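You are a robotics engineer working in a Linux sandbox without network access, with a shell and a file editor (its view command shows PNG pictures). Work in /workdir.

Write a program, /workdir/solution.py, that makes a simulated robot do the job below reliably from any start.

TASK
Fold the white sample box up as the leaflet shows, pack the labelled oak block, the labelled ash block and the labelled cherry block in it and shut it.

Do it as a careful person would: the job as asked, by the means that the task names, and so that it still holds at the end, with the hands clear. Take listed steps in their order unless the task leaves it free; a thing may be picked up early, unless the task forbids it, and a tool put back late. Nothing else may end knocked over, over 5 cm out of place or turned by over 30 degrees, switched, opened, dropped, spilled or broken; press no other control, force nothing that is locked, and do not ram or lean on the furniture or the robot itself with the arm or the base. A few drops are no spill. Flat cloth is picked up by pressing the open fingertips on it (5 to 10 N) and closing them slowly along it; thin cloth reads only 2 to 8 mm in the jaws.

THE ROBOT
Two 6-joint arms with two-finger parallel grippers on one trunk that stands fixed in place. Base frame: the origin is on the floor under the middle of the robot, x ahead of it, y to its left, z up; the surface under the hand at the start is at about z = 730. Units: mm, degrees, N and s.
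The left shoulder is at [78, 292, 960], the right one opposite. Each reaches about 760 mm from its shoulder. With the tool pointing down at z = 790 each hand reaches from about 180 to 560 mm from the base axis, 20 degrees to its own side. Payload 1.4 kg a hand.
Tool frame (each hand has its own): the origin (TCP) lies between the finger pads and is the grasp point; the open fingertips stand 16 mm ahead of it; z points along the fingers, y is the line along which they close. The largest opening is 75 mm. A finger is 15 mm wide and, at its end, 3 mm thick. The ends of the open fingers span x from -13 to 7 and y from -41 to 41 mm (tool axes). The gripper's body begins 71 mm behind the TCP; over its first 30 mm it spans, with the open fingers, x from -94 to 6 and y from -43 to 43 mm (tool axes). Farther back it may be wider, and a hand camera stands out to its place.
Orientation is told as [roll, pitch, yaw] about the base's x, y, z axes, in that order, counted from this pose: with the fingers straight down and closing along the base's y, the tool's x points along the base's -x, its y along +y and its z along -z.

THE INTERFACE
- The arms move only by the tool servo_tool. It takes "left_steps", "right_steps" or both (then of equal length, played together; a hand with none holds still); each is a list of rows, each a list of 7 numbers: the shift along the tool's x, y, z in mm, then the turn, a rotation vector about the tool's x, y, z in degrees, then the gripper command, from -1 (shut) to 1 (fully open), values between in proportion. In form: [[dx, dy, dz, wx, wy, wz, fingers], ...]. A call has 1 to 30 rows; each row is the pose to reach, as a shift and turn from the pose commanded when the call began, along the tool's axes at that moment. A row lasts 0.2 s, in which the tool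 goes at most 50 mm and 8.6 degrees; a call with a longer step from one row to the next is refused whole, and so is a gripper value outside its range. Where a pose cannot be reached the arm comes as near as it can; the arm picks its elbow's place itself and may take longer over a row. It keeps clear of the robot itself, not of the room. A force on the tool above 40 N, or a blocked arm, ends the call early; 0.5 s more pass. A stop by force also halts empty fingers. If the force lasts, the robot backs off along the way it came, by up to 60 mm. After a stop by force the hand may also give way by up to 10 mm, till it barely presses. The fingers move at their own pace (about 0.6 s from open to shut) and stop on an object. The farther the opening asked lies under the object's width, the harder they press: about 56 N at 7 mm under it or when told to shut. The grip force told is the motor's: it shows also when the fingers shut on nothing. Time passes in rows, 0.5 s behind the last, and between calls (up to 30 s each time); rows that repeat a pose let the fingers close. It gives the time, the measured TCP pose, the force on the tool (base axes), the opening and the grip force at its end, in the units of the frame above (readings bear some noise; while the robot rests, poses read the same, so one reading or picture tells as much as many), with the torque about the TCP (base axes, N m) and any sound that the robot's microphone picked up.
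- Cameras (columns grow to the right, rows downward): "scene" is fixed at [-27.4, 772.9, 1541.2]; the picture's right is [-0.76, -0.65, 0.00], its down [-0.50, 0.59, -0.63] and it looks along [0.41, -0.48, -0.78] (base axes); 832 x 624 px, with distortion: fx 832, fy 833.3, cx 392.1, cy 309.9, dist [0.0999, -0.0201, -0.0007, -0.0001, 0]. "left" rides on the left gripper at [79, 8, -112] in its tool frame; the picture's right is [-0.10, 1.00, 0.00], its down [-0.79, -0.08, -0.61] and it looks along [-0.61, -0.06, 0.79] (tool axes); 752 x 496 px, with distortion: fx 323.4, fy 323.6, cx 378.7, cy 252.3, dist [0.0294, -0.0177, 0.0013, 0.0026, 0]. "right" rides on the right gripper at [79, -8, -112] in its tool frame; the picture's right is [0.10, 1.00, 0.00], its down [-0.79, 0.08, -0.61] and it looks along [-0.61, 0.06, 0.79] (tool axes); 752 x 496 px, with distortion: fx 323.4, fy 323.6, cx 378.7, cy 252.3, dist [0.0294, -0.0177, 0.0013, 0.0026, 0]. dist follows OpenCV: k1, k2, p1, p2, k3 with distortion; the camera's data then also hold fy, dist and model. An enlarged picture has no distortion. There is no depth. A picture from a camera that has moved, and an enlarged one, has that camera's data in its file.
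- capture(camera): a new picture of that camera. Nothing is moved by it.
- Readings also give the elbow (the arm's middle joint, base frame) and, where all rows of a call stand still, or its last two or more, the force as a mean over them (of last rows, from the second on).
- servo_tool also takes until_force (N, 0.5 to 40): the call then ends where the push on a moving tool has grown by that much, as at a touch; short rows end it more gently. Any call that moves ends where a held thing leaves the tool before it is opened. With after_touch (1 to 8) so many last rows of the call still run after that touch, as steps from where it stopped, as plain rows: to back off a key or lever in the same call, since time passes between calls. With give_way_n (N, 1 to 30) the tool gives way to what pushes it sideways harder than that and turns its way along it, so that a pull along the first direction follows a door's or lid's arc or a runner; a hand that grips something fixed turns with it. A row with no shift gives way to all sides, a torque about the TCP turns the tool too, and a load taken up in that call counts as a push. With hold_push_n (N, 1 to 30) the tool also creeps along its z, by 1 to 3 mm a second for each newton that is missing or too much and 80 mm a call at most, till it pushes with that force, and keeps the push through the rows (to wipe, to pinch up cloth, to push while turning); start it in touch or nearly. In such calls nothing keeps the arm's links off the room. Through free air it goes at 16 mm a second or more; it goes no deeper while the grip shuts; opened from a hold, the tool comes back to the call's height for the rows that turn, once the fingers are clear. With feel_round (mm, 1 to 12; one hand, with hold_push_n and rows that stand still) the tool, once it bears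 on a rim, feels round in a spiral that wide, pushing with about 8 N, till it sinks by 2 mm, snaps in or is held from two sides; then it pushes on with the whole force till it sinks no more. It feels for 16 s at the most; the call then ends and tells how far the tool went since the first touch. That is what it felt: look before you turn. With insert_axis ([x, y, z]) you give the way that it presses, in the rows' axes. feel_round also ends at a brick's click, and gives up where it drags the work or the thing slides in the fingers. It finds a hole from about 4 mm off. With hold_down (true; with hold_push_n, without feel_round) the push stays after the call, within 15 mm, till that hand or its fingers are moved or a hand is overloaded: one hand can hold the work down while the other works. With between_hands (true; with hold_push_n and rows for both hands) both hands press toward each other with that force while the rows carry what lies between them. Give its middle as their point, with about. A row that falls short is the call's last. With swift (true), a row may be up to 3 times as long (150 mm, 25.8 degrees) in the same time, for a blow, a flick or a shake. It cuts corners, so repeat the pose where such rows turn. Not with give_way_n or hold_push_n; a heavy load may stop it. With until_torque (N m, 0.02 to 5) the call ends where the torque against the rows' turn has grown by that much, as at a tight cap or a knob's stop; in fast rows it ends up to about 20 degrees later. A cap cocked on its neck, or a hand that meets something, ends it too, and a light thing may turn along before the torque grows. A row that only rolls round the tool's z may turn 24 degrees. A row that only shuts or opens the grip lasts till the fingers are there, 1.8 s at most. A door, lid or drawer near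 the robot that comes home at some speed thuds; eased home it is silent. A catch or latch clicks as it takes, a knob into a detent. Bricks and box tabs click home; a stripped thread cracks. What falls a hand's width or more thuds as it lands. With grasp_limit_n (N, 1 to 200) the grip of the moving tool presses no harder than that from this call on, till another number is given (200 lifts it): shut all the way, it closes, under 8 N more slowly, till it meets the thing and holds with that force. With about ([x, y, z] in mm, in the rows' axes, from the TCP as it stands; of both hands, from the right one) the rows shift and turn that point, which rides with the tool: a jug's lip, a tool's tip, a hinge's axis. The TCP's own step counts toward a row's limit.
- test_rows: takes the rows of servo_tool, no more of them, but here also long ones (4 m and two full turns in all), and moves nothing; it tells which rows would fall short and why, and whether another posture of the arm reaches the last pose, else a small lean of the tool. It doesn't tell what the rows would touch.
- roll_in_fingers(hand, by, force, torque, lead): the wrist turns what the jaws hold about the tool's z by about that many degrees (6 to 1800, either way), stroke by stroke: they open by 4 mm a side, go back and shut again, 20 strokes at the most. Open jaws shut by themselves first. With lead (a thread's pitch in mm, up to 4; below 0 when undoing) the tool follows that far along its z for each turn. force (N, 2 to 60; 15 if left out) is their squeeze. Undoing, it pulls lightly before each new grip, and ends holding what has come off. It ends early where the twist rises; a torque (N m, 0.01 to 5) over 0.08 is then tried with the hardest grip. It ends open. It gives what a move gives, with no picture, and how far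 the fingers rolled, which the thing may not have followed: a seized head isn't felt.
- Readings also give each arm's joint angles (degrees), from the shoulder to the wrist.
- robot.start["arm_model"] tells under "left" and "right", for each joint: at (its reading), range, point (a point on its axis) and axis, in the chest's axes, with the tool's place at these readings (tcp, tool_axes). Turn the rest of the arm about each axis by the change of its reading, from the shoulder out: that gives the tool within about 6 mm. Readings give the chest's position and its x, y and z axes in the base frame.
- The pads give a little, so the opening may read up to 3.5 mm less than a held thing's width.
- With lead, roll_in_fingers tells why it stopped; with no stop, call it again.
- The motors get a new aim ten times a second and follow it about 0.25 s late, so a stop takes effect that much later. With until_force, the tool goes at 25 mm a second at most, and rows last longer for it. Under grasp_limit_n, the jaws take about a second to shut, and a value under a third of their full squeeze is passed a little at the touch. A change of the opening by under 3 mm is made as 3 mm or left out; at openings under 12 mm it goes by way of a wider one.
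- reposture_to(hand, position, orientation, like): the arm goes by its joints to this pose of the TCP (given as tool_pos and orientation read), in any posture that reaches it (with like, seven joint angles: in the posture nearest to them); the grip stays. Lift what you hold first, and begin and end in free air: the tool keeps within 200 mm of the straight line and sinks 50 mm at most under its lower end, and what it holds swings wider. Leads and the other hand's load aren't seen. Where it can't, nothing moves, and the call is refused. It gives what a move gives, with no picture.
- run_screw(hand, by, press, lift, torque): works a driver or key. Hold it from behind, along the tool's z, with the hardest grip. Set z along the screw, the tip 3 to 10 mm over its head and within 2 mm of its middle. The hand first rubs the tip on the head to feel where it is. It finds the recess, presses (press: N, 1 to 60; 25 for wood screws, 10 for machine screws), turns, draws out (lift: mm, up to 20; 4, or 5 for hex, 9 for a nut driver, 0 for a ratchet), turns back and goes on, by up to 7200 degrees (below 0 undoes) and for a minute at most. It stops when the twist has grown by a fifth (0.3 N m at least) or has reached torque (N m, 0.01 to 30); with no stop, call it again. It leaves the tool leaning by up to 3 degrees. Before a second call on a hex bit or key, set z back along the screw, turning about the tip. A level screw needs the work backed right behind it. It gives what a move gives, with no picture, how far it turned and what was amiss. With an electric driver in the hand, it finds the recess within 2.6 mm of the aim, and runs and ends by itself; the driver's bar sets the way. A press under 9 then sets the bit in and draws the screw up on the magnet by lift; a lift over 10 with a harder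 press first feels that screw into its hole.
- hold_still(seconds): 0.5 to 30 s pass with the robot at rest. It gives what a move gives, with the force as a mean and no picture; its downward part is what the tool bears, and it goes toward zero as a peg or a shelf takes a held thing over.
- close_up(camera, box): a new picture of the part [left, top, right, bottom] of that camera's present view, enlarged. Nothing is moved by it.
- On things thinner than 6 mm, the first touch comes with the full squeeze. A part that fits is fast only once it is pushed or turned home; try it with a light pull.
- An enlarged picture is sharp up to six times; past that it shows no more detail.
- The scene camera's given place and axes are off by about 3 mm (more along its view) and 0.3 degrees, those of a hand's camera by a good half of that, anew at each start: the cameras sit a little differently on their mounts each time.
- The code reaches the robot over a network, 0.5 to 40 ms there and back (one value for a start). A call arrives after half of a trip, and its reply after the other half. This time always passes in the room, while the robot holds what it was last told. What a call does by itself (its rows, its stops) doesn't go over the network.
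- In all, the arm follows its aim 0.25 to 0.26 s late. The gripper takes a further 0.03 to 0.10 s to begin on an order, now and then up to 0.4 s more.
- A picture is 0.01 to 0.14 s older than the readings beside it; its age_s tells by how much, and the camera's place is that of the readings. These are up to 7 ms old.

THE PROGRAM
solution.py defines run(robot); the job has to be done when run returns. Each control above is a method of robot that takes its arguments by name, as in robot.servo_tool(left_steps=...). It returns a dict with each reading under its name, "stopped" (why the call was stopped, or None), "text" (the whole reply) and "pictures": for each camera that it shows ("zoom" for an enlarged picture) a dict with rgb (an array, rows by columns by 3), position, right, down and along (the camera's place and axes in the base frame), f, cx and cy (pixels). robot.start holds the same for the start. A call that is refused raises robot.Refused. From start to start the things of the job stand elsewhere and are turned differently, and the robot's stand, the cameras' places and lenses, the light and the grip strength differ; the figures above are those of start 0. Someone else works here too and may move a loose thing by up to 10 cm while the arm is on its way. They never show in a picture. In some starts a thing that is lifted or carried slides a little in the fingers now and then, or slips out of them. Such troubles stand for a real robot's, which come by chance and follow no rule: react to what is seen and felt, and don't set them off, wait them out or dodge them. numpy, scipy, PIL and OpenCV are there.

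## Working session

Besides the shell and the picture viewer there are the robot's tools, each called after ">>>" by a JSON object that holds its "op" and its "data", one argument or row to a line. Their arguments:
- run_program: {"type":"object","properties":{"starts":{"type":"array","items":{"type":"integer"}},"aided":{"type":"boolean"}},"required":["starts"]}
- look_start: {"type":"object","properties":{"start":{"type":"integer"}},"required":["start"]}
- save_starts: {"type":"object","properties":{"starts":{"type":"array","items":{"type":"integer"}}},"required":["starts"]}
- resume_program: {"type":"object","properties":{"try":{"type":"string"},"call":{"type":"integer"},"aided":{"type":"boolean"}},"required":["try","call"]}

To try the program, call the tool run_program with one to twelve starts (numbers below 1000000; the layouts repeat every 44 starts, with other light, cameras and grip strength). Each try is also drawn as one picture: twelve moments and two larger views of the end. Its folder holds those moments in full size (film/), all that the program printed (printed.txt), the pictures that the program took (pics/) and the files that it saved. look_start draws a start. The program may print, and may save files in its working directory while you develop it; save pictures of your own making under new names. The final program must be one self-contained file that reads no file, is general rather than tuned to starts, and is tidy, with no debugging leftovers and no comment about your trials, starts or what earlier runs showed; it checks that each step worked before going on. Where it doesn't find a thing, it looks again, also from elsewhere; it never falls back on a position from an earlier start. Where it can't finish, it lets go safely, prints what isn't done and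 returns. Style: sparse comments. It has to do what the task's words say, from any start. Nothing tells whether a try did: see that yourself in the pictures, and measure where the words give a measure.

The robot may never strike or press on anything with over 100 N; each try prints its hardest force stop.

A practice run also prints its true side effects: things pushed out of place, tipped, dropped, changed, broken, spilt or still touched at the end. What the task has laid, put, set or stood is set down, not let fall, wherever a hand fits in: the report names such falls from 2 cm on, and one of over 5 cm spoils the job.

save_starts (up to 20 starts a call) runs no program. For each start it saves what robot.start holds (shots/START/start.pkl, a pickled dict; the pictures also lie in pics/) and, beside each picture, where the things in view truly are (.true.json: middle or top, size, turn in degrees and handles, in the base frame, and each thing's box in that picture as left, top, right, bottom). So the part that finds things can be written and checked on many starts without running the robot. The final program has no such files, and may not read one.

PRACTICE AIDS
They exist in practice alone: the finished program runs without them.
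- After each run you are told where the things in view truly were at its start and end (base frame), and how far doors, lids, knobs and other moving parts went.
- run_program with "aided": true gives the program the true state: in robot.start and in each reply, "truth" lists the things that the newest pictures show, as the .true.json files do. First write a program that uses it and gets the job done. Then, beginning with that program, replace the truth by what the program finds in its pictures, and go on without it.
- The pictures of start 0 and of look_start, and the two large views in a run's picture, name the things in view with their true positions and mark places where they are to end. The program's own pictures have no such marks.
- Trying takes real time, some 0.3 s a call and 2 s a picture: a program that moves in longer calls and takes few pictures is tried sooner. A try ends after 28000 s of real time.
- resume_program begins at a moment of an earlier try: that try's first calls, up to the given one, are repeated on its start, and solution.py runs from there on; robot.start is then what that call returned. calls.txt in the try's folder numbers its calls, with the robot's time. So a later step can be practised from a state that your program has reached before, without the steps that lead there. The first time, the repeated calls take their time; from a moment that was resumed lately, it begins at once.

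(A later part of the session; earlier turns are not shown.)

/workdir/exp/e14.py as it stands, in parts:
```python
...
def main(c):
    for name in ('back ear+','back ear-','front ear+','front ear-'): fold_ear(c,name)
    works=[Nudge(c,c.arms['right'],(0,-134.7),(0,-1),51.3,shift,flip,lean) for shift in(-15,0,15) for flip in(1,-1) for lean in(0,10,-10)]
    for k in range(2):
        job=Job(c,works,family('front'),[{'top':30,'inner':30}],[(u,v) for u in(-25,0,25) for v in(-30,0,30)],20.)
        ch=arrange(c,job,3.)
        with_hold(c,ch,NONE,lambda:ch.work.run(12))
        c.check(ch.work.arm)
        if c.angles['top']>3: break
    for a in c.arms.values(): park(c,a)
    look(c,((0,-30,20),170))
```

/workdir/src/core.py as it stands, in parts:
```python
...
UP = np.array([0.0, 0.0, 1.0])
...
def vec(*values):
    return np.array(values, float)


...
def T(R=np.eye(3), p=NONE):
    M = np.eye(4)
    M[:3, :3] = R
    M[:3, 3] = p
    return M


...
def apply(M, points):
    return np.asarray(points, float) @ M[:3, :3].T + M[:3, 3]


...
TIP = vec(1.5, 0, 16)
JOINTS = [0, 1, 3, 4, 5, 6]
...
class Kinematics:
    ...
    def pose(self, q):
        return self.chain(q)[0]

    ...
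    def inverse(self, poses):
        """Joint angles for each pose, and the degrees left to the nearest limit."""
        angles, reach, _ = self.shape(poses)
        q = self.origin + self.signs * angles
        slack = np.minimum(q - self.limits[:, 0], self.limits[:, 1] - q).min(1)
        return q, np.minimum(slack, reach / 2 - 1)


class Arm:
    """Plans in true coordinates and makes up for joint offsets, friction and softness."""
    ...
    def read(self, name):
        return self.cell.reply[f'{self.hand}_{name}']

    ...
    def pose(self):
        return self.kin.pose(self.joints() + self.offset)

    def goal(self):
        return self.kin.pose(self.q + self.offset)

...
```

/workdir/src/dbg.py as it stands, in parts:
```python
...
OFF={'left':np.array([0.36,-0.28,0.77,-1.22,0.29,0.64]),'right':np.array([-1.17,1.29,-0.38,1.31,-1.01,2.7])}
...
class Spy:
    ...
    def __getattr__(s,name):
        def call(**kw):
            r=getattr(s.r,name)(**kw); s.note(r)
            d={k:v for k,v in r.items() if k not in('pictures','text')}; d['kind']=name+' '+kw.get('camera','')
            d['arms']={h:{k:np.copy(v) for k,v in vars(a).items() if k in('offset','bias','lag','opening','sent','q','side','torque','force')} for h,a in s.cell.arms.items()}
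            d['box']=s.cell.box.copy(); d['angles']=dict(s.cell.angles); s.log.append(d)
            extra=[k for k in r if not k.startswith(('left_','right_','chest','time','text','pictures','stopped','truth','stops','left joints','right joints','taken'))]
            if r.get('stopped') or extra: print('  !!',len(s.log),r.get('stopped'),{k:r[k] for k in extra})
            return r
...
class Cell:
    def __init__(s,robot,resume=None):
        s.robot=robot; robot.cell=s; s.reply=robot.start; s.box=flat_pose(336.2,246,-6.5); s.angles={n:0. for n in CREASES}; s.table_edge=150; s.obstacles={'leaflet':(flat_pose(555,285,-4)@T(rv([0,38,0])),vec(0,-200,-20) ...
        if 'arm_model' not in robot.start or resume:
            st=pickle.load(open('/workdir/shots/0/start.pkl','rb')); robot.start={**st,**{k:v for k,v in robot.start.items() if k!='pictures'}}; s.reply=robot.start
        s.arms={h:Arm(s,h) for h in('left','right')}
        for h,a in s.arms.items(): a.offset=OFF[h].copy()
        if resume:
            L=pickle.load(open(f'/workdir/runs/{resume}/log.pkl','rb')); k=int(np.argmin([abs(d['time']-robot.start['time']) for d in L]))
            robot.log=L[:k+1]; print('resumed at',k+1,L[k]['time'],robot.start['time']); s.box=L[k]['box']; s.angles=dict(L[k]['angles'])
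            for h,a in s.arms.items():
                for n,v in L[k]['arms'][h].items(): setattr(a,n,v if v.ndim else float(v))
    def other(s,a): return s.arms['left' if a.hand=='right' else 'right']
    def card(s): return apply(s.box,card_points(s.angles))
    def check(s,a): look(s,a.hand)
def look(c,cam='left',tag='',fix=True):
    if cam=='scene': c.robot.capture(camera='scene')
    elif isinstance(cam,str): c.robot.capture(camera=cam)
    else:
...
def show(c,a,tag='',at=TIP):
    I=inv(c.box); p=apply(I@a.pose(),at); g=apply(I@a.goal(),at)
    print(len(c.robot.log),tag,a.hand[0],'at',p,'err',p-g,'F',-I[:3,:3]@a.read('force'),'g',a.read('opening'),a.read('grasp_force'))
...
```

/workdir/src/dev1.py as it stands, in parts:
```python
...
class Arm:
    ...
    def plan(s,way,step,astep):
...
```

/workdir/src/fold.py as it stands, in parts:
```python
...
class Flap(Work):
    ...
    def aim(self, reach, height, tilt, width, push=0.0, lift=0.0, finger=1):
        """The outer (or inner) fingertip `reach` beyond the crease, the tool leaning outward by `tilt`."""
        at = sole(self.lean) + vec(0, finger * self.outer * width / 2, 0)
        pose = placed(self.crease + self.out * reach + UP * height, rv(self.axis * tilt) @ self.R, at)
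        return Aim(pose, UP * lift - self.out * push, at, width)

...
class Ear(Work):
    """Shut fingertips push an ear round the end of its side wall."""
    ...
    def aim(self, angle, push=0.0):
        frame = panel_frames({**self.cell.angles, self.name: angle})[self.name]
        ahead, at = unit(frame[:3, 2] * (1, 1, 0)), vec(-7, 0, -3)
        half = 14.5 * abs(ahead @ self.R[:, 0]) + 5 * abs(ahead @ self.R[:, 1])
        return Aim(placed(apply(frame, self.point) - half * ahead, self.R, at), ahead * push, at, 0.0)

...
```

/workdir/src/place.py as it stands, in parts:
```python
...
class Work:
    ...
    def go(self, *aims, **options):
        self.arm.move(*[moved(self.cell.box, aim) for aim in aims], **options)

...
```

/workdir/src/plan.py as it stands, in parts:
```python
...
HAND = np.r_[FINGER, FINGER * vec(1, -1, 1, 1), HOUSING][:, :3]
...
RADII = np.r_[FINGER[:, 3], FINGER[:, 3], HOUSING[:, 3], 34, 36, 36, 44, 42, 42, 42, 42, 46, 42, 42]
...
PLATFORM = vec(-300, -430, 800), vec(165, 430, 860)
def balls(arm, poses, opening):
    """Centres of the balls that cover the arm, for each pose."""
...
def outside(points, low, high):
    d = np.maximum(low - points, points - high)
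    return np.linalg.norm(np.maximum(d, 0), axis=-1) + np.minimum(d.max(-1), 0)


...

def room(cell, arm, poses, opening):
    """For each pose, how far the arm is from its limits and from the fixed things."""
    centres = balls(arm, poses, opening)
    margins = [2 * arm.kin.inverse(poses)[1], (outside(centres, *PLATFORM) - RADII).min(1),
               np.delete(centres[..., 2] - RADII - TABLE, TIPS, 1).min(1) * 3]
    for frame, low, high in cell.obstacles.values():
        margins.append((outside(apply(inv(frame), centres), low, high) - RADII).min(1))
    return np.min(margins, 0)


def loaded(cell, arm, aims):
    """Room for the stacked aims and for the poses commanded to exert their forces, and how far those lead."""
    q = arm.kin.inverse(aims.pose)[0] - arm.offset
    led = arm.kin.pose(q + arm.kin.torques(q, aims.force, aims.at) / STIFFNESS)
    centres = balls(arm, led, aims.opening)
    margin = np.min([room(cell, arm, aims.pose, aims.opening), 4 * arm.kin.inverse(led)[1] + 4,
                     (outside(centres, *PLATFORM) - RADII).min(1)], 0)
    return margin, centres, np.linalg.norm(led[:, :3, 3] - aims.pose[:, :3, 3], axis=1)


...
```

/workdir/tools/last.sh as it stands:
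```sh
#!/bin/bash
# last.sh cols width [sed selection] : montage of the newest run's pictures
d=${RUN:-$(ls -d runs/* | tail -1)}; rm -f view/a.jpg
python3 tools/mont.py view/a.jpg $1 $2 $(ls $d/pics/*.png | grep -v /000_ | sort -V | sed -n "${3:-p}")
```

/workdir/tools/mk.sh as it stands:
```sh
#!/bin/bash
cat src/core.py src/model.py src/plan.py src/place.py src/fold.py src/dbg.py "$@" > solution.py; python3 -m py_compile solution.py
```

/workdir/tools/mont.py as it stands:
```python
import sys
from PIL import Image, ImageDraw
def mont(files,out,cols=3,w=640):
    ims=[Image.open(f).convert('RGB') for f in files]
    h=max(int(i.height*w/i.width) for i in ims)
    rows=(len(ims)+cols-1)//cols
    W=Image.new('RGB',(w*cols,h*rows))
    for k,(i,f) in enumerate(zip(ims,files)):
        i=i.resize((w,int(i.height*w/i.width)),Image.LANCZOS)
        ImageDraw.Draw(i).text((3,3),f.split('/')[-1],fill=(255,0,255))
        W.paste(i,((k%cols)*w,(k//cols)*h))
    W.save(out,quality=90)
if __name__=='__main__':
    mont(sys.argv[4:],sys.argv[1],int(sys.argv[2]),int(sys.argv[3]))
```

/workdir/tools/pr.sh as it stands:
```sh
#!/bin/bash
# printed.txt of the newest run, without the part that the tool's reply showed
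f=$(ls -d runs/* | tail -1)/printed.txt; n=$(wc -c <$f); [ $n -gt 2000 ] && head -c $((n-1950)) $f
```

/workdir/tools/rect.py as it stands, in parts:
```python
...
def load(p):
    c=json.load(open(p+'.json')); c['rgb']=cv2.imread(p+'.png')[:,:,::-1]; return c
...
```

```bash
cd /workdir && python3 - <<'E'
s=open('src/dbg.py').read()
s=s.replace("abs(d['time']-robot.start['time']) for d in L]","abs(d.get('time',1e9)-robot.start['time']) for d in L]")
s=s.replace("robot.log=L[:k+1];","k+=sum(1 for _ in __import__('itertools').takewhile(lambda d:'time' not in d or d['time']==L[k]['time'],L[k+1:]))\n            s.reply=robot.start={**[d for d in L[:k+1] if 'left_joint angles' in d][-1],**robot.start}\n            robot.log=L[:k+1];")
s=s.replace("print('resumed at',k+1,L[k]['time'],robot.start['time']);","print('resumed at',k+1,robot.start['time']);")
open('src/dbg.py','w').write(s)
E
sed -n 95,99p runs/030_start0/calls.txt; python3 - <<'E'
import pickle
L=pickle.load(open('/workdir/runs/030_start0/log.pkl','rb'))
for d in L[94:99]: print(d['kind'],d.get('time'),[k for k in d if not k.startswith(('left','right'))])
E
```

```text
95 204.4 s servo_tool
96 206.4 s servo_tool
97 206.4 s capture
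98 209.1 s servo_tool
99 214.2 s servo_tool
servo_tool  204.4 ['stopped', 'time', 'chest position', 'chest axes', 'truth', 'kind', 'arms', 'box', 'angles']
servo_tool  206.4 ['stopped', 'time', 'chest position', 'chest axes', 'truth', 'kind', 'arms', 'box', 'angles']
capture right None ['stopped', 'taken', 'truth', 'kind', 'arms', 'box', 'angles']
servo_tool  209.1 ['stopped', 'time', 'chest position', 'chest axes', 'truth', 'kind', 'arms', 'box', 'angles']
servo_tool  214.2 ['stopped', 'time', 'chest position', 'chest axes', 'truth', 'kind', 'arms', 'box', 'angles']
```

```bash
cd /workdir && python3 - <<'E'
s=open('src/dbg.py').read()
a=s.index("        if 'arm_model' not in robot.start or resume"); b=s.index("    def other(s,a)")
s=s[:a]+'''        if resume:
            L=pickle.load(open(f'/workdir/runs/{resume[0]}/log.pkl','rb')); k=resume[1]-1
            robot.start=pickle.load(open('/workdir/shots/0/start.pkl','rb')); robot.log=L[:k+1]
            s.reply=[d for d in robot.log if 'left_joint angles' in d][-1]
        s.arms={h:Arm(s,h) for h in('left','right')}
        for h,a in s.arms.items(): a.offset=OFF[h].copy()
        if resume:
            d=L[min(k+1,len(L)-1)]; s.box=d['box']; s.angles=dict(d['angles'])
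            for h,a in s.arms.items():
                for n,v in L[k]['arms'][h].items(): setattr(a,n,v if v.ndim else v.item())
'''+s[b:]
s=s.replace("'torque','force')}","'torque','force','adrift')}")
open('src/dbg.py','w').write(s)
E
sed -i "s/^RESUME=.*/RESUME=('030_start0',97)/" exp/e14.py; tools/mk.sh exp/e14.py
```

```text
(no output)
```

>>> {"op": "resume_program", "data": {
  "try": "030_start0",
  "call": 97,
  "aided": true
}}

```text
start 0: the program ran to its end; ended at 262 s after 29 calls; force stops 0; side effects: none; picture: runs/032_start0/film.png
truly, at the start (base frame, mm): white sample box middle [336.0, 246.0, 731.0], turned -7.0 degrees; labelled oak block middle [517.0, -143.0, 751.0], turned 71.0 degrees; white sample box inside top [336.0, 248.0, 733.0], turned -7.0 degrees; labelled ash block middle [441.0, -117.0, 751.0], turned 71.0 degrees; labelled cherry block middle [366.0, -90.0, 751.0], turned 71.0 degrees; order board middle [441.0, -117.0, 736.0], turned 71.0 degrees; white sample box inner wall middle [317.0, 82.0, 731.0], turned to 0.0 degrees (shut 90.0, open 0.0); white sample box front wall middle [324.0, 136.0, 731.0], turned to -0.0 degrees (shut 90.0, open 0.0); white sample box wall top middle [320.0, 109.0, 731.0], turned to -0.0 degrees (shut 90.0, open 0.0); white sample box left front ear middle [204.0, 148.0, 731.0], turned to -0.0 degrees (shut 90.0, open 0.0); white sample box left side middle [216.0, 260.0, 731.0], turned to 0.0 degrees (shut 90.0, open 0.0); white sample box right front ear middle [443.0, 121.0, 731.0], turned to -0.0 degrees (shut 90.0, open 0.0); white sample box right side middle [456.0, 232.0, 731.0], turned to 0.0 degrees (shut 90.0, open 0.0); white sample box back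 wall middle [349.0, 356.0, 731.0], turned to -0.0 degrees (shut 90.0, open 0.0); white sample box left back ear middle [229.0, 369.0, 731.0], turned to 0.0 degrees (shut 90.0, open 0.0); white sample box right back ear middle [469.0, 342.0, 731.0], turned to 0.0 degrees (shut 90.0, open 0.0)
truly, at the end (base frame, mm): white sample box middle [363.0, 199.0, 732.0], turned 18.0 degrees; white sample box inside top [363.0, 201.0, 733.0], turned 18.0 degrees; labelled cherry block middle [366.0, -90.0, 751.0], turned 71.0 degrees; white sample box left back ear middle [230.0, 273.0, 754.0], turned to -0.7 degrees (shut 90.0, open 0.0); white sample box inner wall middle [413.0, 42.0, 732.0], turned to 0.0 degrees (shut 90.0, open 0.0); white sample box wall top middle [405.0, 68.0, 732.0], turned to -0.0 degrees (shut 90.0, open 0.0); white sample box left front ear middle [298.0, 60.0, 754.0], turned to -0.7 degrees (shut 90.0, open 0.0); white sample box front wall middle [397.0, 94.0, 732.0], turned to -0.0 degrees (shut 90.0, open 0.0); white sample box left side middle [264.0, 168.0, 754.0], turned to 71.7 degrees (shut 90.0, open 0.0); white sample box back wall middle [330.0, 305.0, 732.0], turned to -0.0 degrees (shut 90.0, open 0.0); white sample box left lid wing middle [191.0, 375.0, 732.0], turned to 0.0 degrees (shut 90.0, open 0.0); white sample box right front ear middle [500.0, 125.0, 753.0], turned to -0.9 degrees (shut 90.0, open 0.0); order board middle [441.0, -117.0, 736.0], turned 71.0 degrees; white sample box lid middle [298.0, 405.0, 731.0], turned to 0.0 degrees (shut 90.0, open 0.0); white sample box right back ear middle [416.0, 307.0, 765.0], turned to 82.2 degrees (shut 90.0, open 0.0); white sample box right side middle [466.0, 232.0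, 753.0], turned to 63.2 degrees (shut 90.0, open 0.0)
truly, parts that move: white sample box inner wall turns from 90 (shut) to 0 (open) degrees: 0 at the start, 0 to 0.2 on the way, 0 at the end; white sample box front wall turns from 90 (shut) to 0 (open) degrees: -0 at the start, -0 to -0 on the way, -0 at the end; white sample box wall top turns from 90 (shut) to 0 (open) degrees: -0 at the start, -0.2 to -0 on the way, -0 at the end; white sample box left front ear turns from 90 (shut) to 0 (open) degrees: -0 at the start, -0.7 to -0 on the way, -0.7 at the end; white sample box left side turns from 90 (shut) to 0 (open) degrees: 0 at the start, 0 to 71.9 on the way, 71.7 at the end; white sample box right front ear turns from 90 (shut) to 0 (open) degrees: -0 at the start, -0.9 to -0 on the way, -0.9 at the end; white sample box right side turns from 90 (shut) to 0 (open) degrees: 0 at the start, 0 to 69.9 on the way, 63.2 at the end; white sample box back wall turns from 90 (shut) to 0 (open) degrees: -0 at the start, -0 to -0 on the way, -0 at the end
score 27 Ear left   [-0.2  1.   0. ] hold [ -60. -165.    3.] [ 0.  0. -1.] -10.0
107 ear l at [95.3 53.8 52.2] err [7.5 0.6 3.3] F [ 2.5 -3.3 -1.9] g 0.0 19.5
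108  +be=158 -fe=-1 +side=65 -side=72 +fe=-1 ([340.0, 203.0, 732.0], 33.0, 0)
111  +be=82 -fe=-1 +side=63 -side=72 ([340.0, 203.0, 732.0], 33.0, 0)
   searched 43 26 (array([390., 200.]), 9)
   dragged 2 [('l', array([ 45., 200.])), ('r', array([ -45., -163.]))]
124  -fe=-1 +be=82 +fe=-1 -side=72 ([363.0, 199.0, 732.0], 18.0, 0)
score 10 Ear left   [-0.9  0.3  0. ] hold [   0. -165.    3.] [ 0.2  0.2 -1. ] -10.0
  !! 125 None {'left hand out of reach, approached as far as the arm can': "row 8 (row 8: the arm would meet the robot's body; short by 34.0 mm and 7.0 degrees)"}
TROUBLE the left arm was stopped
126  -be=-1 -fe=-1 -side=72 +fe=-1 +be=82 +side=63 ([363.0, 199.0, 732.0], 18.0, 0)
```

```bash
cd /workdir && tools/pr.sh
```

```text
(no output)
```

```bash
cd /workdir && cat tools/probe.py | head -30; python3 - <<'E'
import pickle,numpy as np
np.set_printoptions(suppress=True,linewidth=170,precision=0)
G={}; exec(open('src/core.py').read()+open('src/model.py').read()+open('src/plan.py').read(),G); globals().update(G)
st=pickle.load(open('shots/0/start.pkl','rb')); K=Kinematics(st['arm_model']['left'],vec(0,0,960)); print(K.limits.T,K.points)
class A: kin=K
for run,n in(('032',125),('030',124)):
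  L=pickle.load(open(f'runs/{run}_start0/log.pkl','rb'))
  for i in (n-3,n-1):
    d=L[i]; q=np.array(d['left_joint angles'])[JOINTS]; M=K.pose(q); c=balls(A,M[None],0.)[0]; m=outside(c,*PLATFORM)-RADII; j=np.argmin(m)
    print(i+1,q,d['arms']['left']['q'],M[:3,3],M[:3,2]*100,M[:3,0]*100,'min',m[j].round(),j,c[j],'cam',c[32])
E
grep -h -m3 -A3 "test_rows" runs/020_start0/calls.txt | head -5; head -c 900 runs/019_start0/printed.txt
```

```text
for f in('core','model','plan'): exec(open(f'/workdir/src/{f}.py').read())
import pickle,re,collections
np.set_printoptions(suppress=True,precision=1,linewidth=170)
s=pickle.load(open(f'/workdir/shots/0/start.pkl','rb'))
class A: pass
arms={}
for h in('left','right'): arms[h]=A(); arms[h].kin=Kinematics(s['arm_model'][h],vec(0,0,960))
D=pickle.load(open('runs/020_start0/probe.pkl','rb'))
res=collections.defaultdict(list); free=collections.defaultdict(list)
for o in D:
    m=re.search(r'\(row (\d+): ([^;]*)',o['text']); a=arms[o['hand']]; b=arms['left' if o['hand']=='right' else 'right']
    C=balls(a,o['P'],o['op']); k=int(m[1])-1 if m else 30
    if o['hand']=='left': d=outside(C,*PLATFORM)-RADII; key=lambda i:int(d[i].argmin()); dm=d.min(1)
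    else:
        B=balls(b,o['other'][None],o['oop'])[0]; d=np.linalg.norm(C[:,:,None]-B,axis=-1)-RADII[:,None]-RADII; dm=d.min((1,2)); key=lambda i:tuple(int(x) for x in np.unravel_index(d[i].argmin(),d[i].shape))
    if m and k>0: res[o['hand'],m[2],o['op']].append((round((dm[k]+dm[k-1])/2),key(k)))
for k,v in res.items(): print(k,len(v),str(sorted(v)).replace(' ',''))
[[-148.  -88.    2.  -88.    2. -118.]
 [ 173.  118.  175.   88.  178.  118.]] [[  60.  300.  919.]
 [  78.  292.  960.]
 [  99.  282. 1223.]
 [ 328.  175. 1235.]
 [ 364.  158. 1161.]
 [ 329.  175. 1126.]]
123 [-21.  38.  97.  45.  90.  32.] [-21.  39.  97.  44.  90.  32.] [404. 405. 794.] [  -0.   -1. -100.] [-60. -80.   1.] min 162.0 43 [ 155.  336. 1064.] cam [352. 337. 918.]
125 [  9.  -0. 145.  35.  89.  14.] [ 13.  -5. 152.  34.  90.  11.] [221. 260. 818.] [  -1.   -2. -100.] [-100.   -8.    1.] min 46.0 4 [225. 270. 860.] cam [135. 255. 941.]
122 [-21.  38.  99.  44.  90.  30.] [-21.  38.  99.  44.  90.  30.] [398. 406. 792.] [  -0.   -0. -100.] [-62. -78.   1.] min 163.0 43 [ 154.  336. 1065.] cam [344. 339. 916.]
124 [  4.  -1. 144.  37.  89.   9.] [  9.  -6. 151.  35.  90.   5.] [227. 279. 824.] [  -0.   -1. -100.] [-100.   -8.    0.] min 53.0 4 [232. 289. 865.] cam [141. 273. 947.]
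4 5.1 s test_rows
5 5.1 s test_rows
6 5.1 s test_rows
7 5.2 s test_rows
8 5.2 s test_rows
score 28 left [96.5 25.   0. ] [ 0.  0. -1.] [-15. -60.   3.] [ 0.   0.6 -0.8]
  !! 1 None {'right hand out of reach, approached as far as the arm can': 'row 10 (row 10: the arm would meet the other arm; short by 19.0 mm and 6.0 degrees)'}
Traceback (most recent call last):
  File "solution.py", line 623, in run
    try: main(Cell(spy,RESUME))
         ~~~~^^^^^^^^^^^^^^^^^^
  File "solution.py", line 648, in main
    side(c,1)
    ~~~~^^^^^
  File "solution.py", line 637, in side
    hover(c,b,hold); stand(b,hold,18); show(c,b,'hold',hold.at)
    ~~~~~^^^^^^^^^^
  File "solution.py", line 504, in hover
    travel(cell, arm, T(p=UP * height) @ aim.pose)
    ~~~~~~^^^^^^^^^^^
```

```bash
cd /workdir && python3 tools/mont.py view/a.jpg 1 900 $(ls runs/032_start0/film/*.png | sort -V | tail -1)
```

```text
(no output)
```

View /workdir/view/a.jpg

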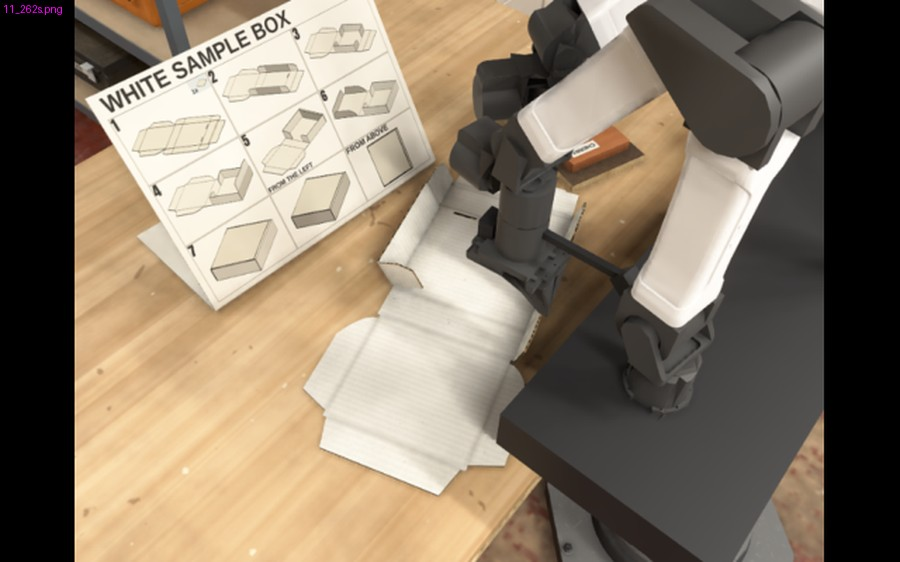

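```bash
cd /workdir && python3 - <<'E'
s=open('src/plan.py').read()
s=s.replace('''def room(cell, arm''','''def body_room(arm, centres):
    """How far the balls are from the robot's platform, and the hand from its own shoulder and upper arm."""
    hand, shoulder = centres[:, :len(HAND)], arm.kin.points[0] * (1, 1, 0)
    own = np.concatenate([centres[:, -2:], np.broadcast_to(shoulder + np.outer((890, 960), UP), (len(centres), 2, 3))], 1)
    near = np.linalg.norm(hand[:, :, None] - own[:, None], axis=-1) - RADII[:len(HAND), None] - (42, 42, 58, 70)
    return np.minimum((outside(centres, *PLATFORM) - RADII).min(1), near.min((1, 2)))


def room(cell, arm''')
s=s.replace("margins = [2 * arm.kin.inverse(poses)[1], (outside(centres, *PLATFORM) - RADII).min(1),","margins = [2 * arm.kin.inverse(poses)[1], body_room(arm, centres),")
s=s.replace("""4 * arm.kin.inverse(led)[1] + 4,
                     (outside(centres, *PLATFORM) - RADII).min(1)], 0)""","""4 * arm.kin.inverse(led)[1] + 4, body_room(arm, centres)], 0)""")
open('src/plan.py','w').write(s)
E
sed -i "s/^RESUME=.*/RESUME=('032_start0',124)/; s/'back ear+','back ear-'/'back ear-'/" exp/e14.py; tools/mk.sh exp/e14.py; sed -n 122,126p runs/032_start0/calls.txt
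```

```text
122 258.0 s servo_tool
123 259.9 s servo_tool
124 259.9 s capture
125 262.1 s servo_tool
126 262.1 s capture
```

>>> {"op": "resume_program", "data": {
  "try": "032_start0",
  "call": 124,
  "aided": true
}}

```text
start 0: the program ran to its end; ended at 482 s after 116 calls; force stops 0; side effects: none; picture: runs/033_start0/film.png
truly, at the start (base frame, mm): white sample box middle [336.0, 246.0, 731.0], turned -7.0 degrees; labelled oak block middle [517.0, -143.0, 751.0], turned 71.0 degrees; white sample box inside top [336.0, 248.0, 733.0], turned -7.0 degrees; labelled ash block middle [441.0, -117.0, 751.0], turned 71.0 degrees; labelled cherry block middle [366.0, -90.0, 751.0], turned 71.0 degrees; order board middle [441.0, -117.0, 736.0], turned 71.0 degrees; white sample box inner wall middle [317.0, 82.0, 731.0], turned to 0.0 degrees (shut 90.0, open 0.0); white sample box front wall middle [324.0, 136.0, 731.0], turned to -0.0 degrees (shut 90.0, open 0.0); white sample box wall top middle [320.0, 109.0, 731.0], turned to -0.0 degrees (shut 90.0, open 0.0); white sample box left front ear middle [204.0, 148.0, 731.0], turned to -0.0 degrees (shut 90.0, open 0.0); white sample box left side middle [216.0, 260.0, 731.0], turned to 0.0 degrees (shut 90.0, open 0.0); white sample box right front ear middle [443.0, 121.0, 731.0], turned to -0.0 degrees (shut 90.0, open 0.0); white sample box right side middle [456.0, 232.0, 731.0], turned to 0.0 degrees (shut 90.0, open 0.0); white sample box back wall middle [349.0, 356.0, 731.0], turned to -0.0 degrees (shut 90.0, open 0.0); white sample box left back ear middle [229.0, 369.0, 731.0], turned to 0.0 degrees (shut 90.0, open 0.0); white sample box right back ear middle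 [469.0, 342.0, 731.0], turned to 0.0 degrees (shut 90.0, open 0.0)
truly, at the end (base frame, mm): white sample box middle [353.0, 202.0, 732.0], turned 20.0 degrees; labelled oak block middle [517.0, -143.0, 751.0], turned 71.0 degrees; white sample box inside top [352.0, 203.0, 733.0], turned 20.0 degrees; labelled ash block middle [441.0, -117.0, 751.0], turned 71.0 degrees; labelled cherry block middle [366.0, -90.0, 751.0], turned 71.0 degrees; white sample box right back ear middle [399.0, 310.0, 763.0], turned to 82.1 degrees (shut 90.0, open 0.0); white sample box left back ear middle [245.0, 258.0, 764.0], turned to 78.6 degrees (shut 90.0, open 0.0); white sample box lid middle [281.0, 406.0, 732.0], turned to -0.0 degrees (shut 90.0, open 0.0); white sample box back wall middle [316.0, 306.0, 732.0], turned to 0.0 degrees (shut 90.0, open 0.0); white sample box right lid wing middle [384.0, 446.0, 732.0], turned to 0.0 degrees (shut 90.0, open 0.0); white sample box right side middle [452.0, 237.0, 754.0], turned to 70.4 degrees (shut 90.0, open 0.0); white sample box lid flap middle [247.0, 501.0, 732.0], turned to 0.0 degrees (shut 90.0, open 0.0); white sample box left lid wing middle [175.0, 372.0, 732.0], turned to 0.0 degrees (shut 90.0, open 0.0); white sample box left side middle [252.0, 166.0, 753.0], turned to 64.9 degrees (shut 90.0, open 0.0); box leaflet middle [661.0, 278.0, 863.0], turned -94.0 degrees; white sample box right front ear middle [489.0, 131.0, 754.0], turned to 0.5 degrees (shut 90.0, open 0.0)
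truly, parts that move: white sample box inner wall turns from 90 (shut) to 0 (open) degrees: 0 at the start, -1.4 to 0.2 on the way, -1.4 at the end; white sample box front wall turns from 90 (shut) to 0 (open) degrees: -0 at the start, -0.4 to 0.6 on the way, 0.5 at the end; white sample box wall top turns from 90 (shut) to 0 (open) degrees: -0 at the start, -0.6 to 3 on the way, 3 at the end; white sample box left front ear turns from 90 (shut) to 0 (open) degrees: -0 at the start, -0.7 to 10.1 on the way, 10.1 at the end; white sample box left side turns from 90 (shut) to 0 (open) degrees: 0 at the start, 0 to 80.2 on the way, 64.9 at the end; white sample box right front ear turns from 90 (shut) to 0 (open) degrees: -0 at the start, -0.9 to 1.5 on the way, 0.5 at the end; white sample box right side turns from 90 (shut) to 0 (open) degrees: 0 at the start, 0 to 70.5 on the way, 70.4 at the end; white sample box back wall turns from 90 (shut) to 0 (open) degrees: -0 at the start, -1.1 to 0.1 on the way, 0 at the end
   searched 20 26 (array([390., 200.]), 9)
   dragged 2 [('l', array([-45., 200.])), ('r', array([ -45., -163.]))]
137  -fe=-1 +be=82 -be=-1 ([369.0, 200.0, 732.0], 16.0, 0)
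   searched 12 26 (array([390., 200.]), 9)
   dragged 2 [('l', array([-45., 200.])), ('r', array([ -45., -163.]))]
151  -fe=-1 -be=-1 +be=82 ([374.0, 200.0, 732.0], 14.0, 0)
score 10 Ear left   [-0.5  0.9  0. ] hold [   0. -165.    3.] [ 0.  0. -1.] -10.0
161 ear l at [-97.1  56.5  48.2] err [-6.4  4.9 -0.7] F [-0.9 -2.8 -3. ] g 0.0 19.5
162  -be=154 -side=59 +fe=-1 -fe=-1 +be=82 ([374.0, 200.0, 731.0], 14.0, 0)
165  -be=79 +fe=-1 -fe=-1 -side=60 ([374.0, 200.0, 732.0], 14.0, 0)
score 11 Ear left   [-0.5  0.8 -0.3] hold [ -60. -165.    3.] [ 0.2  0.4 -0.9] -10.0
176 ear l at [113.3 -52.5  52.9] err [15.2 -1.   4.6] F [ 3.8 -2.2 -1.3] g 0.0 19.6
177  +fe=2 +side=70 -fe=-1 +be=82 -side=60 ([357.0, 201.0, 732.0], 19.0, 0)
180  +fe=0 -fe=-1 +side=70 -side=60 +be=82 -be=79 ([357.0, 201.0, 732.0], 19.0, 0)
score 26 Ear right   [-0.2 -1.   0. ] hold [  0. 180.   3.] [ 0.  0. -1.] -10.0
190 ear r at [-108.3  -77.3   59.4] err [ -8.4 -25.2  11.8] F [ 0.6  5.7 -7.9] g 0.0 42.9
191  -fe=10 -side=80 -be=79 +be=82 ([357.0, 201.0, 731.0], 18.0, 0)
194  lid=1 -fe=10 back=-1 +be=82 -be=79 -side=72 ([365.0, 203.0, 732.0], 20.0, 0)
   searched 43 17 (array([345., 200.]), 18)
   dragged 1 [('l', array([0., 0.]))]
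204  -side=72 +side=70 -be=79 +be=82 -fe=10 +fe=0 ([353.0, 202.0, 732.0], 20.0, 0)
score 10 Nudge right [ -15.  -134.7    0. ] 0 [-1.   0.  -0.2] hold [-25.  30.   3.] [ 0.  0. -1.] -20.0
   edge [45.2 -3. ] [-25.5   3.8] [-0.1 10.9 -1.4]
   top [ 0.5 46.6] [-0.3 -0.6  1.1]
218  front=1 wall top=-1 -be=79 -side=72 -fe=10 +be=82 +fe=0 +side=70 ([353.0, 202.0, 731.0], 20.0, 0)
221  -be=79 wall top=-1 -side=72 front=1 +be=82 -fe=10 +side=70 +fe=0 ([353.0, 202.0, 732.0], 20.0, 0)
score 10 Nudge right [ -15.  -134.7    0. ] 0 [-1.   0.  -0.2] hold [-25.  30.   3.] [ 0.  0. -1.] -20.0
   edge [45.2 -4.5] [-25.5   2. ] [-0.  10.9 -1.3]
   top [-0.6 47.8] [ 0.3 -0.7 -1.9]
234  front=0 wall top=3 -be=79 -side=65 inner=-1 -fe=10 +fe=0 +be=82 +side=70 ([353.0, 202.0, 731.0], 20.0, 0)
237  inner=-1 -be=79 wall top=3 -side=65 front=0 +be=82 -fe=10 +side=70 +fe=0 ([353.0, 202.0, 732.0], 20.0, 0)
  !! 240 None {'2.35 times; it has an f, cx and cy of its own': ''}
240  +be=82 -be=79 +side=70 -side=65 +fe=0 ([353.0, 202.0, 732.0], 20.0, 0)
```

```bash
cd /workdir && tools/pr.sh
```

```text
   searched 20 26 (array([390., 200.]), 9)
   dragged 2 [('l', array([-45., 200.])), ('r', array([ -45., -163.]))]
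137  -fe=-1 +be=82 -be=-1 ([369.0, 200.0, 732.0], 16.0, 0)
   searched 12 26 (array([390., 200.]), 9)
   dragged 2 [('l', array([-45., 200.])), ('r', array([ -45., -163.]))]
151  -fe=-1 -be=-1 +be=82 ([374.0, 200.0, 732.0], 14.0, 0)
score 10 Ear left   [-0.5  0.9  0. ] hold [   0. -165.    3.] [ 0.  0. -1.] -10.0
161 ear l at [-97.1  56.5  48.2] err [-6.4  4.9
```

```bash
cd /workdir && ls runs/033_start0/pics | head -30 | tr '\n' ' '; ls runs/033_start0/film | tr '\n' ' '; tools/last.sh 3 500 '5p;6p;7p;8p;10p;14p'; python3 - <<'E'
import pickle,numpy as np
np.set_printoptions(suppress=True,linewidth=170,precision=1)
G={}; exec(open('src/core.py').read(),G); globals().update(G)
st=pickle.load(open('shots/0/start.pkl','rb')); K={h:Kinematics(st['arm_model'][h],vec(0,0,960)) for h in('left','right')}
L=pickle.load(open('runs/033_start0/log.pkl','rb'))
for i in list(range(131,136))+list(range(169,177))+list(range(185,191)):
    d=L[i]
    if 'time' not in d: continue
    b=[t for t in d['truth'] if t['name']=='white sample box']
    o=f'{i+1} '
    for h in K:
        a=d['arms'][h]; q=np.array(d[h+'_joint angles'])[JOINTS]; p=apply(K[h].pose(q+a['offset']),TIP); g=apply(K[h].pose(a['q']+a['offset']),TIP)
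        o+=f"{h[0]} {p} e{p-g} f{a['force']} "
    print(o,b[0]['centre'][:2] if b else '',b[0]['yaw'] if b else '')
E
```

```text
156_left.json 156_left.png 171_left.json 171_left.png 186_left.json 186_left.png 198_left.json 198_left.png 202_left.json 202_left.png 215_left.json 215_left.png 218_left.json 218_left.png 230_right.json 230_right.png 233_right.json 233_right.png 244_left.json 244_left.png 259_right.json 259_right.png 263_right.json 263_right.png 276_right.json 276_right.png 279_right.json 279_right.png 283_zoom.json 283_zoom.png 00_206s.png 01_217s.png 02_241s.png 03_255s.png 04_284s.png 05_300s.png 06_339s.png 07_358s.png 08_406s.png 09_429s.png 10_478s.png 11_482s.png 132 l [255.5 373.7 730.8] e[-2.9 -1.6 -1.1] f[ 0.  0. -7.] r [368.1  28.6 727.5] e[-2.4 -1.4 -4.4] f[ 0.  0. -7.]  [363.0, 199.0] 18.0
133 l [322.5 388.2 731.2] e[ 8.2 -2.3 -0.7] f[ 3.2  0.8 -7. ] r [366.3  29.5 727.9] e[-4.8 -2.4 -4. ] f[-0.7  0.2 -7. ]  [369.0, 200.0] 16.0
134 l [321.6 388.9 730.9] e[ 7.4 -1.6 -0.9] f[ 1.5  1.2 -7. ] r [367.5  29.3 728. ] e[-3.5 -2.7 -3.9] f[ 0.2  0.7 -7. ]  [369.0, 200.0] 16.0
135 l [320.6 389.8 777.1] e[ 6.3 -0.7  4.1] f[0. 0. 0.] r [367.2  28.9 728.1] e[-3.8 -3.  -3.8] f[ 0.2  0.7 -7. ]  [369.0, 200.0] 16.0
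136 l [321.8 390.  777.4] e[ 7.5 -0.5  4.4] f[0. 0. 0.] r [373.2  31.6 773.3] e[ 2.1 -0.4  0.3] f[0. 0. 0.]  [369.0, 200.0] 16.0
170 l [533.3 126.3 792. ] e[-0.1 -1.   4.2] f[0. 0. 0.] r [358.   27.7 741.4] e[ 0.9 -2.5 -1.9] f[0. 0. 0.]  [374.0, 200.0] 14.0
171 l [533.3 126.3 792. ] e[-0.1 -1.   4.2] f[0. 0. 0.] r [356.5  28.5 741.3] e[-0.6 -1.7 -2. ] f[0. 0. 0.]  [374.0, 200.0] 14.0
172 l [533.3 126.3 792. ] e[-0.1 -1.   4.2] f[0. 0. 0.] r [353.5  26.2 729.2] e[-3.6 -3.9 -4.5] f[  0.   0. -10.]  [374.0, 200.0] 14.0
173 l [533.  128.2 772.5] e[-0.4  1.   1.8] f[0. 0. 0.] r [353.5  26.2 729.2] e[-3.6 -3.9 -4.5] f[  0.   0. -10.]  [374.0, 200.0] 14.0
174 l [534.6 127.9 772.2] e[1.2 0.6 1.5] f[0. 0. 0.] r [353.5  26.2 729.2] e[-3.6 -3.9 -4.5] f[  0.   0. -10.]  [374.0, 200.0] 14.0
175 l [535.  127.2 771.9] e[ 1.6 -0.1  1.1] f[0. 0. 0.] r [353.5  26.2 729.2] e[-3.6 -3.9 -4.5] f[  0.   0. -10.]  [374.0, 200.0] 14.0
176 l [495.3 178.8 762.2] e[16.   2.7  4.5] f[1.2 0.9 0. ] r [351.4  27.8 729.1] e[-5.7 -2.4 -4.7] f[  0.   0. -10.]  [357.0, 201.0] 19.0
186 l [295.5 372.2 729.8] e[-2.9  1.  -1.6] f[  0.   0. -10.] r [255.3  41.1 784.9] e[-2.  -0.9 -1.9] f[0. 0. 0.]  [357.0, 201.0] 19.0
187 l [295.5 372.2 729.8] e[-2.9  1.  -1.6] f[  0.   0. -10.] r [255.6  41.8 770.7] e[-1.7 -0.3  0.9] f[0. 0. 0.]  [357.0, 201.0] 19.0
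188 l [295.5 372.2 729.8] e[-2.9  1.  -1.6] f[  0.   0. -10.] r [257.9  45.7 770.1] e[0.6 3.7 0.2] f[0. 0. 0.]  [357.0, 201.0] 19.0
189 l [295.3 371.2 729.8] e[-3.1 -0.  -1.6] f[  0.   0. -10.] r [258.2  42.9 769.1] e[ 0.8  0.8 -0.7] f[0. 0. 0.]  [357.0, 201.0] 19.0
190 l [296.5 371.4 730.3] e[-1.9  0.2 -1.1] f[  0.   0. -10.] r [280.8  82.4 771.3] e[ -0.1 -28.4  12.7] f[-1.5  0.1  0. ]  [357.0, 201.0] 18.0
```

View /workdir/view/a.jpg

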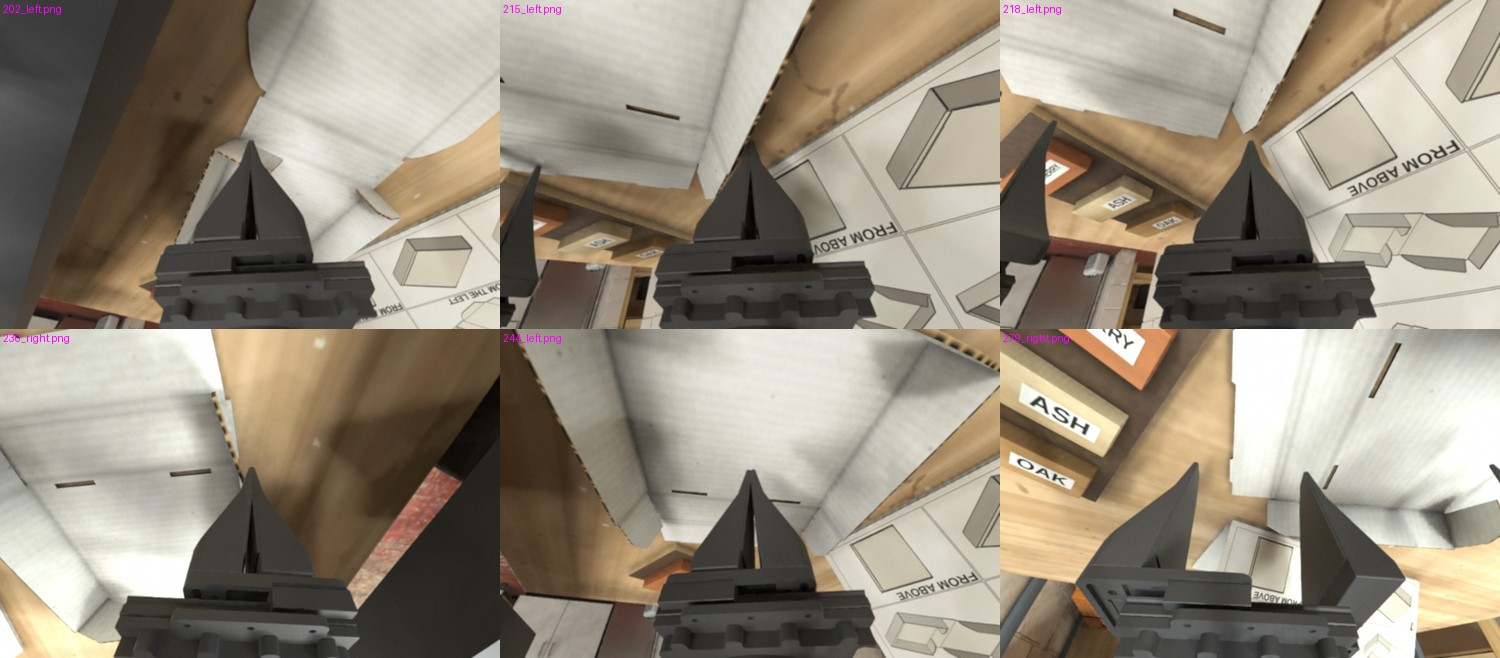

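```bash
cd /workdir
cat > exp/e15.py <<'E'
RESUME=('033_start0',175)
def main(c):
    a=c.arms['left']; R=c.box[:3,:3].T@a.goal()[:3,:3]
    w=Ear(c,a,'front ear+',0,0); w.R=R; print(R)
    w.go(w.aim(-29),step=12); show(c,a,'down',w.aim(0).at)
    for e in (-5,10,25,45,70):
        w.go(w.aim(e,1.5),step=8); show(c,a,f'e{e}',w.aim(0).at); look(c,((100,-110,25),60),fix=False)
E
tools/mk.sh exp/e15.py
```

```text
(no output)
```

>>> {"op": "resume_program", "data": {
  "try": "033_start0",
  "call": 175,
  "aided": true
}}

```text
start 0: the program ran to its end; ended at 367 s after 11 calls; force stops 0; side effects: sample box inner is still touched; sample box right front ear is still touched; picture: runs/034_start0/film.png
truly, at the start (base frame, mm): white sample box middle [336.0, 246.0, 731.0], turned -7.0 degrees; labelled oak block middle [517.0, -143.0, 751.0], turned 71.0 degrees; white sample box inside top [336.0, 248.0, 733.0], turned -7.0 degrees; labelled ash block middle [441.0, -117.0, 751.0], turned 71.0 degrees; labelled cherry block middle [366.0, -90.0, 751.0], turned 71.0 degrees; order board middle [441.0, -117.0, 736.0], turned 71.0 degrees; white sample box inner wall middle [317.0, 82.0, 731.0], turned to 0.0 degrees (shut 90.0, open 0.0); white sample box front wall middle [324.0, 136.0, 731.0], turned to -0.0 degrees (shut 90.0, open 0.0); white sample box wall top middle [320.0, 109.0, 731.0], turned to -0.0 degrees (shut 90.0, open 0.0); white sample box left front ear middle [204.0, 148.0, 731.0], turned to -0.0 degrees (shut 90.0, open 0.0); white sample box left side middle [216.0, 260.0, 731.0], turned to 0.0 degrees (shut 90.0, open 0.0); white sample box right front ear middle [443.0, 121.0, 731.0], turned to -0.0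 degrees (shut 90.0, open 0.0); white sample box right side middle [456.0, 232.0, 731.0], turned to 0.0 degrees (shut 90.0, open 0.0); white sample box back wall middle [349.0, 356.0, 731.0], turned to -0.0 degrees (shut 90.0, open 0.0); white sample box left back ear middle [229.0, 369.0, 731.0], turned to 0.0 degrees (shut 90.0, open 0.0); white sample box right back ear middle [469.0, 342.0, 731.0], turned to 0.0 degrees (shut 90.0, open 0.0)
truly, at the end (base frame, mm): white sample box middle [370.0, 200.0, 732.0], turned 15.0 degrees; labelled oak block middle [517.0, -143.0, 751.0], turned 71.0 degrees; white sample box inside top [370.0, 202.0, 733.0], turned 15.0 degrees; labelled ash block middle [441.0, -117.0, 751.0], turned 71.0 degrees; labelled cherry block middle [366.0, -90.0, 751.0], turned 71.0 degrees; white sample box right front ear middle [462.0, 125.0, 755.0], turned to 64.5 degrees (shut 90.0, open 0.0); white sample box inner wall middle [412.0, 40.0, 731.0], turned to 0.3 degrees (shut 90.0, open 0.0); white sample box wall top middle [405.0, 66.0, 732.0], turned to -0.0 degrees (shut 90.0, open 0.0); white sample box left front ear middle [293.0, 64.0, 752.0], turned to -0.7 degrees (shut 90.0, open 0.0); white sample box front wall middle [398.0, 93.0, 732.0], turned to -0.3 degrees (shut 90.0, open 0.0); white sample box right side middle [463.0, 224.0, 756.0], turned to 92.1 degrees (shut 90.0, open 0.0); order board middle [441.0, -117.0, 736.0], turned 71.0 degrees; white sample box left side middle [265.0, 172.0, 752.0], turned to 59.5 degrees (shut 90.0, open 0.0); white sample box right back ear middle [415.0, 302.0, 754.0], turned to 82.1 degrees (shut 90.0, open 0.0); white sample box back wall middle [342.0, 307.0, 732.0], turned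 to 0.1 degrees (shut 90.0, open 0.0); box leaflet middle [661.0, 278.0, 863.0], turned -94.0 degrees
truly, parts that move: white sample box inner wall turns from 90 (shut) to 0 (open) degrees: 0 at the start, 0 to 0.3 on the way, 0.3 at the end; white sample box front wall turns from 90 (shut) to 0 (open) degrees: -0 at the start, -0.3 to -0 on the way, -0.3 at the end; white sample box wall top turns from 90 (shut) to 0 (open) degrees: -0 at the start, -0.1 to -0 on the way, -0 at the end; white sample box left front ear turns from 90 (shut) to 0 (open) degrees: -0 at the start, -0.7 to -0 on the way, -0.7 at the end; white sample box left side turns from 90 (shut) to 0 (open) degrees: 0 at the start, 0 to 71.7 on the way, 59.5 at the end; white sample box right front ear turns from 90 (shut) to 0 (open) degrees: -0 at the start, -0.9 to 64.5 on the way, 64.5 at the end; white sample box right side turns from 90 (shut) to 0 (open) degrees: 0 at the start, 0 to 92.1 on the way, 92.1 at the end; white sample box back wall turns from 90 (shut) to 0 (open) degrees: -0 at the start, -0 to 0.1 on the way, 0.1 at the end
[[-0.5  0.9  0.1]
 [ 0.8  0.5 -0.2]
 [-0.3  0.  -1. ]]
176 down l at [ 137.8 -110.9   33.2] err [-0.9  1.1 -0. ] F [ 0.6 -0.1 -2.3] g 0.0 18.9
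177 e-5 l at [ 124.5 -112.2   34.6] err [-7.   6.7 -5.2] F [-3.8  0.8  2.7] g 0.0 19.2
  !! 178 None {'7.12 times; it has an f, cx and cy of its own': ''}
178  +fe=2 -fe=-1 +side=73 -side=60 +be=82 -be=79 ([374.0, 200.0, 732.0], 14.0, 0)
179 e10 l at [ 113.8 -117.4   43.6] err [-3.9  4.8 -2.7] F [-8.2  2.9  1.9] g 0.0 19.8
  !! 180 None {'7.12 times; it has an f, cx and cy of its own': ''}
180  +fe=6 -fe=-1 +side=81 -side=60 +be=82 -be=79 ([374.0, 200.0, 732.0], 14.0, 0)
181 e25 l at [ 103.4 -117.5   44.6] err [ 0.9  6.  -3.9] F [-9.7  4.2  3.4] g 0.0 19.6
  !! 182 None {'7.12 times; it has an f, cx and cy of its own': ''}
182  +fe=10 -fe=-1 +side=92 -side=60 +be=82 -be=79 ([374.0, 200.0, 732.0], 14.0, 0)
183 e45 l at [  91.7 -114.9   47.1] err [11.5  6.   1.2] F [-10.7   6.1   3. ] g 0.0 19.3
  !! 184 None {'7.12 times; it has an f, cx and cy of its own': ''}
184  +fe=45 -fe=-1 +side=92 -side=60 +be=82 -be=79 ([374.0, 200.0, 732.0], 14.0, 0)
185 e70 l at [  79.6 -108.5   49. ] err [14.   2.5  3.5] F [-8.   4.   1.2] g 0.0 19.5
  !! 186 None {'7.12 times; it has an f, cx and cy of its own': ''}
186  +fe=64 -fe=-1 +side=92 -side=60 +be=82 -be=79 ([370.0, 200.0, 732.0], 15.0, 0)
```

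```bash
cd /workdir && tools/last.sh 3 500
```

```text
(no output)
```

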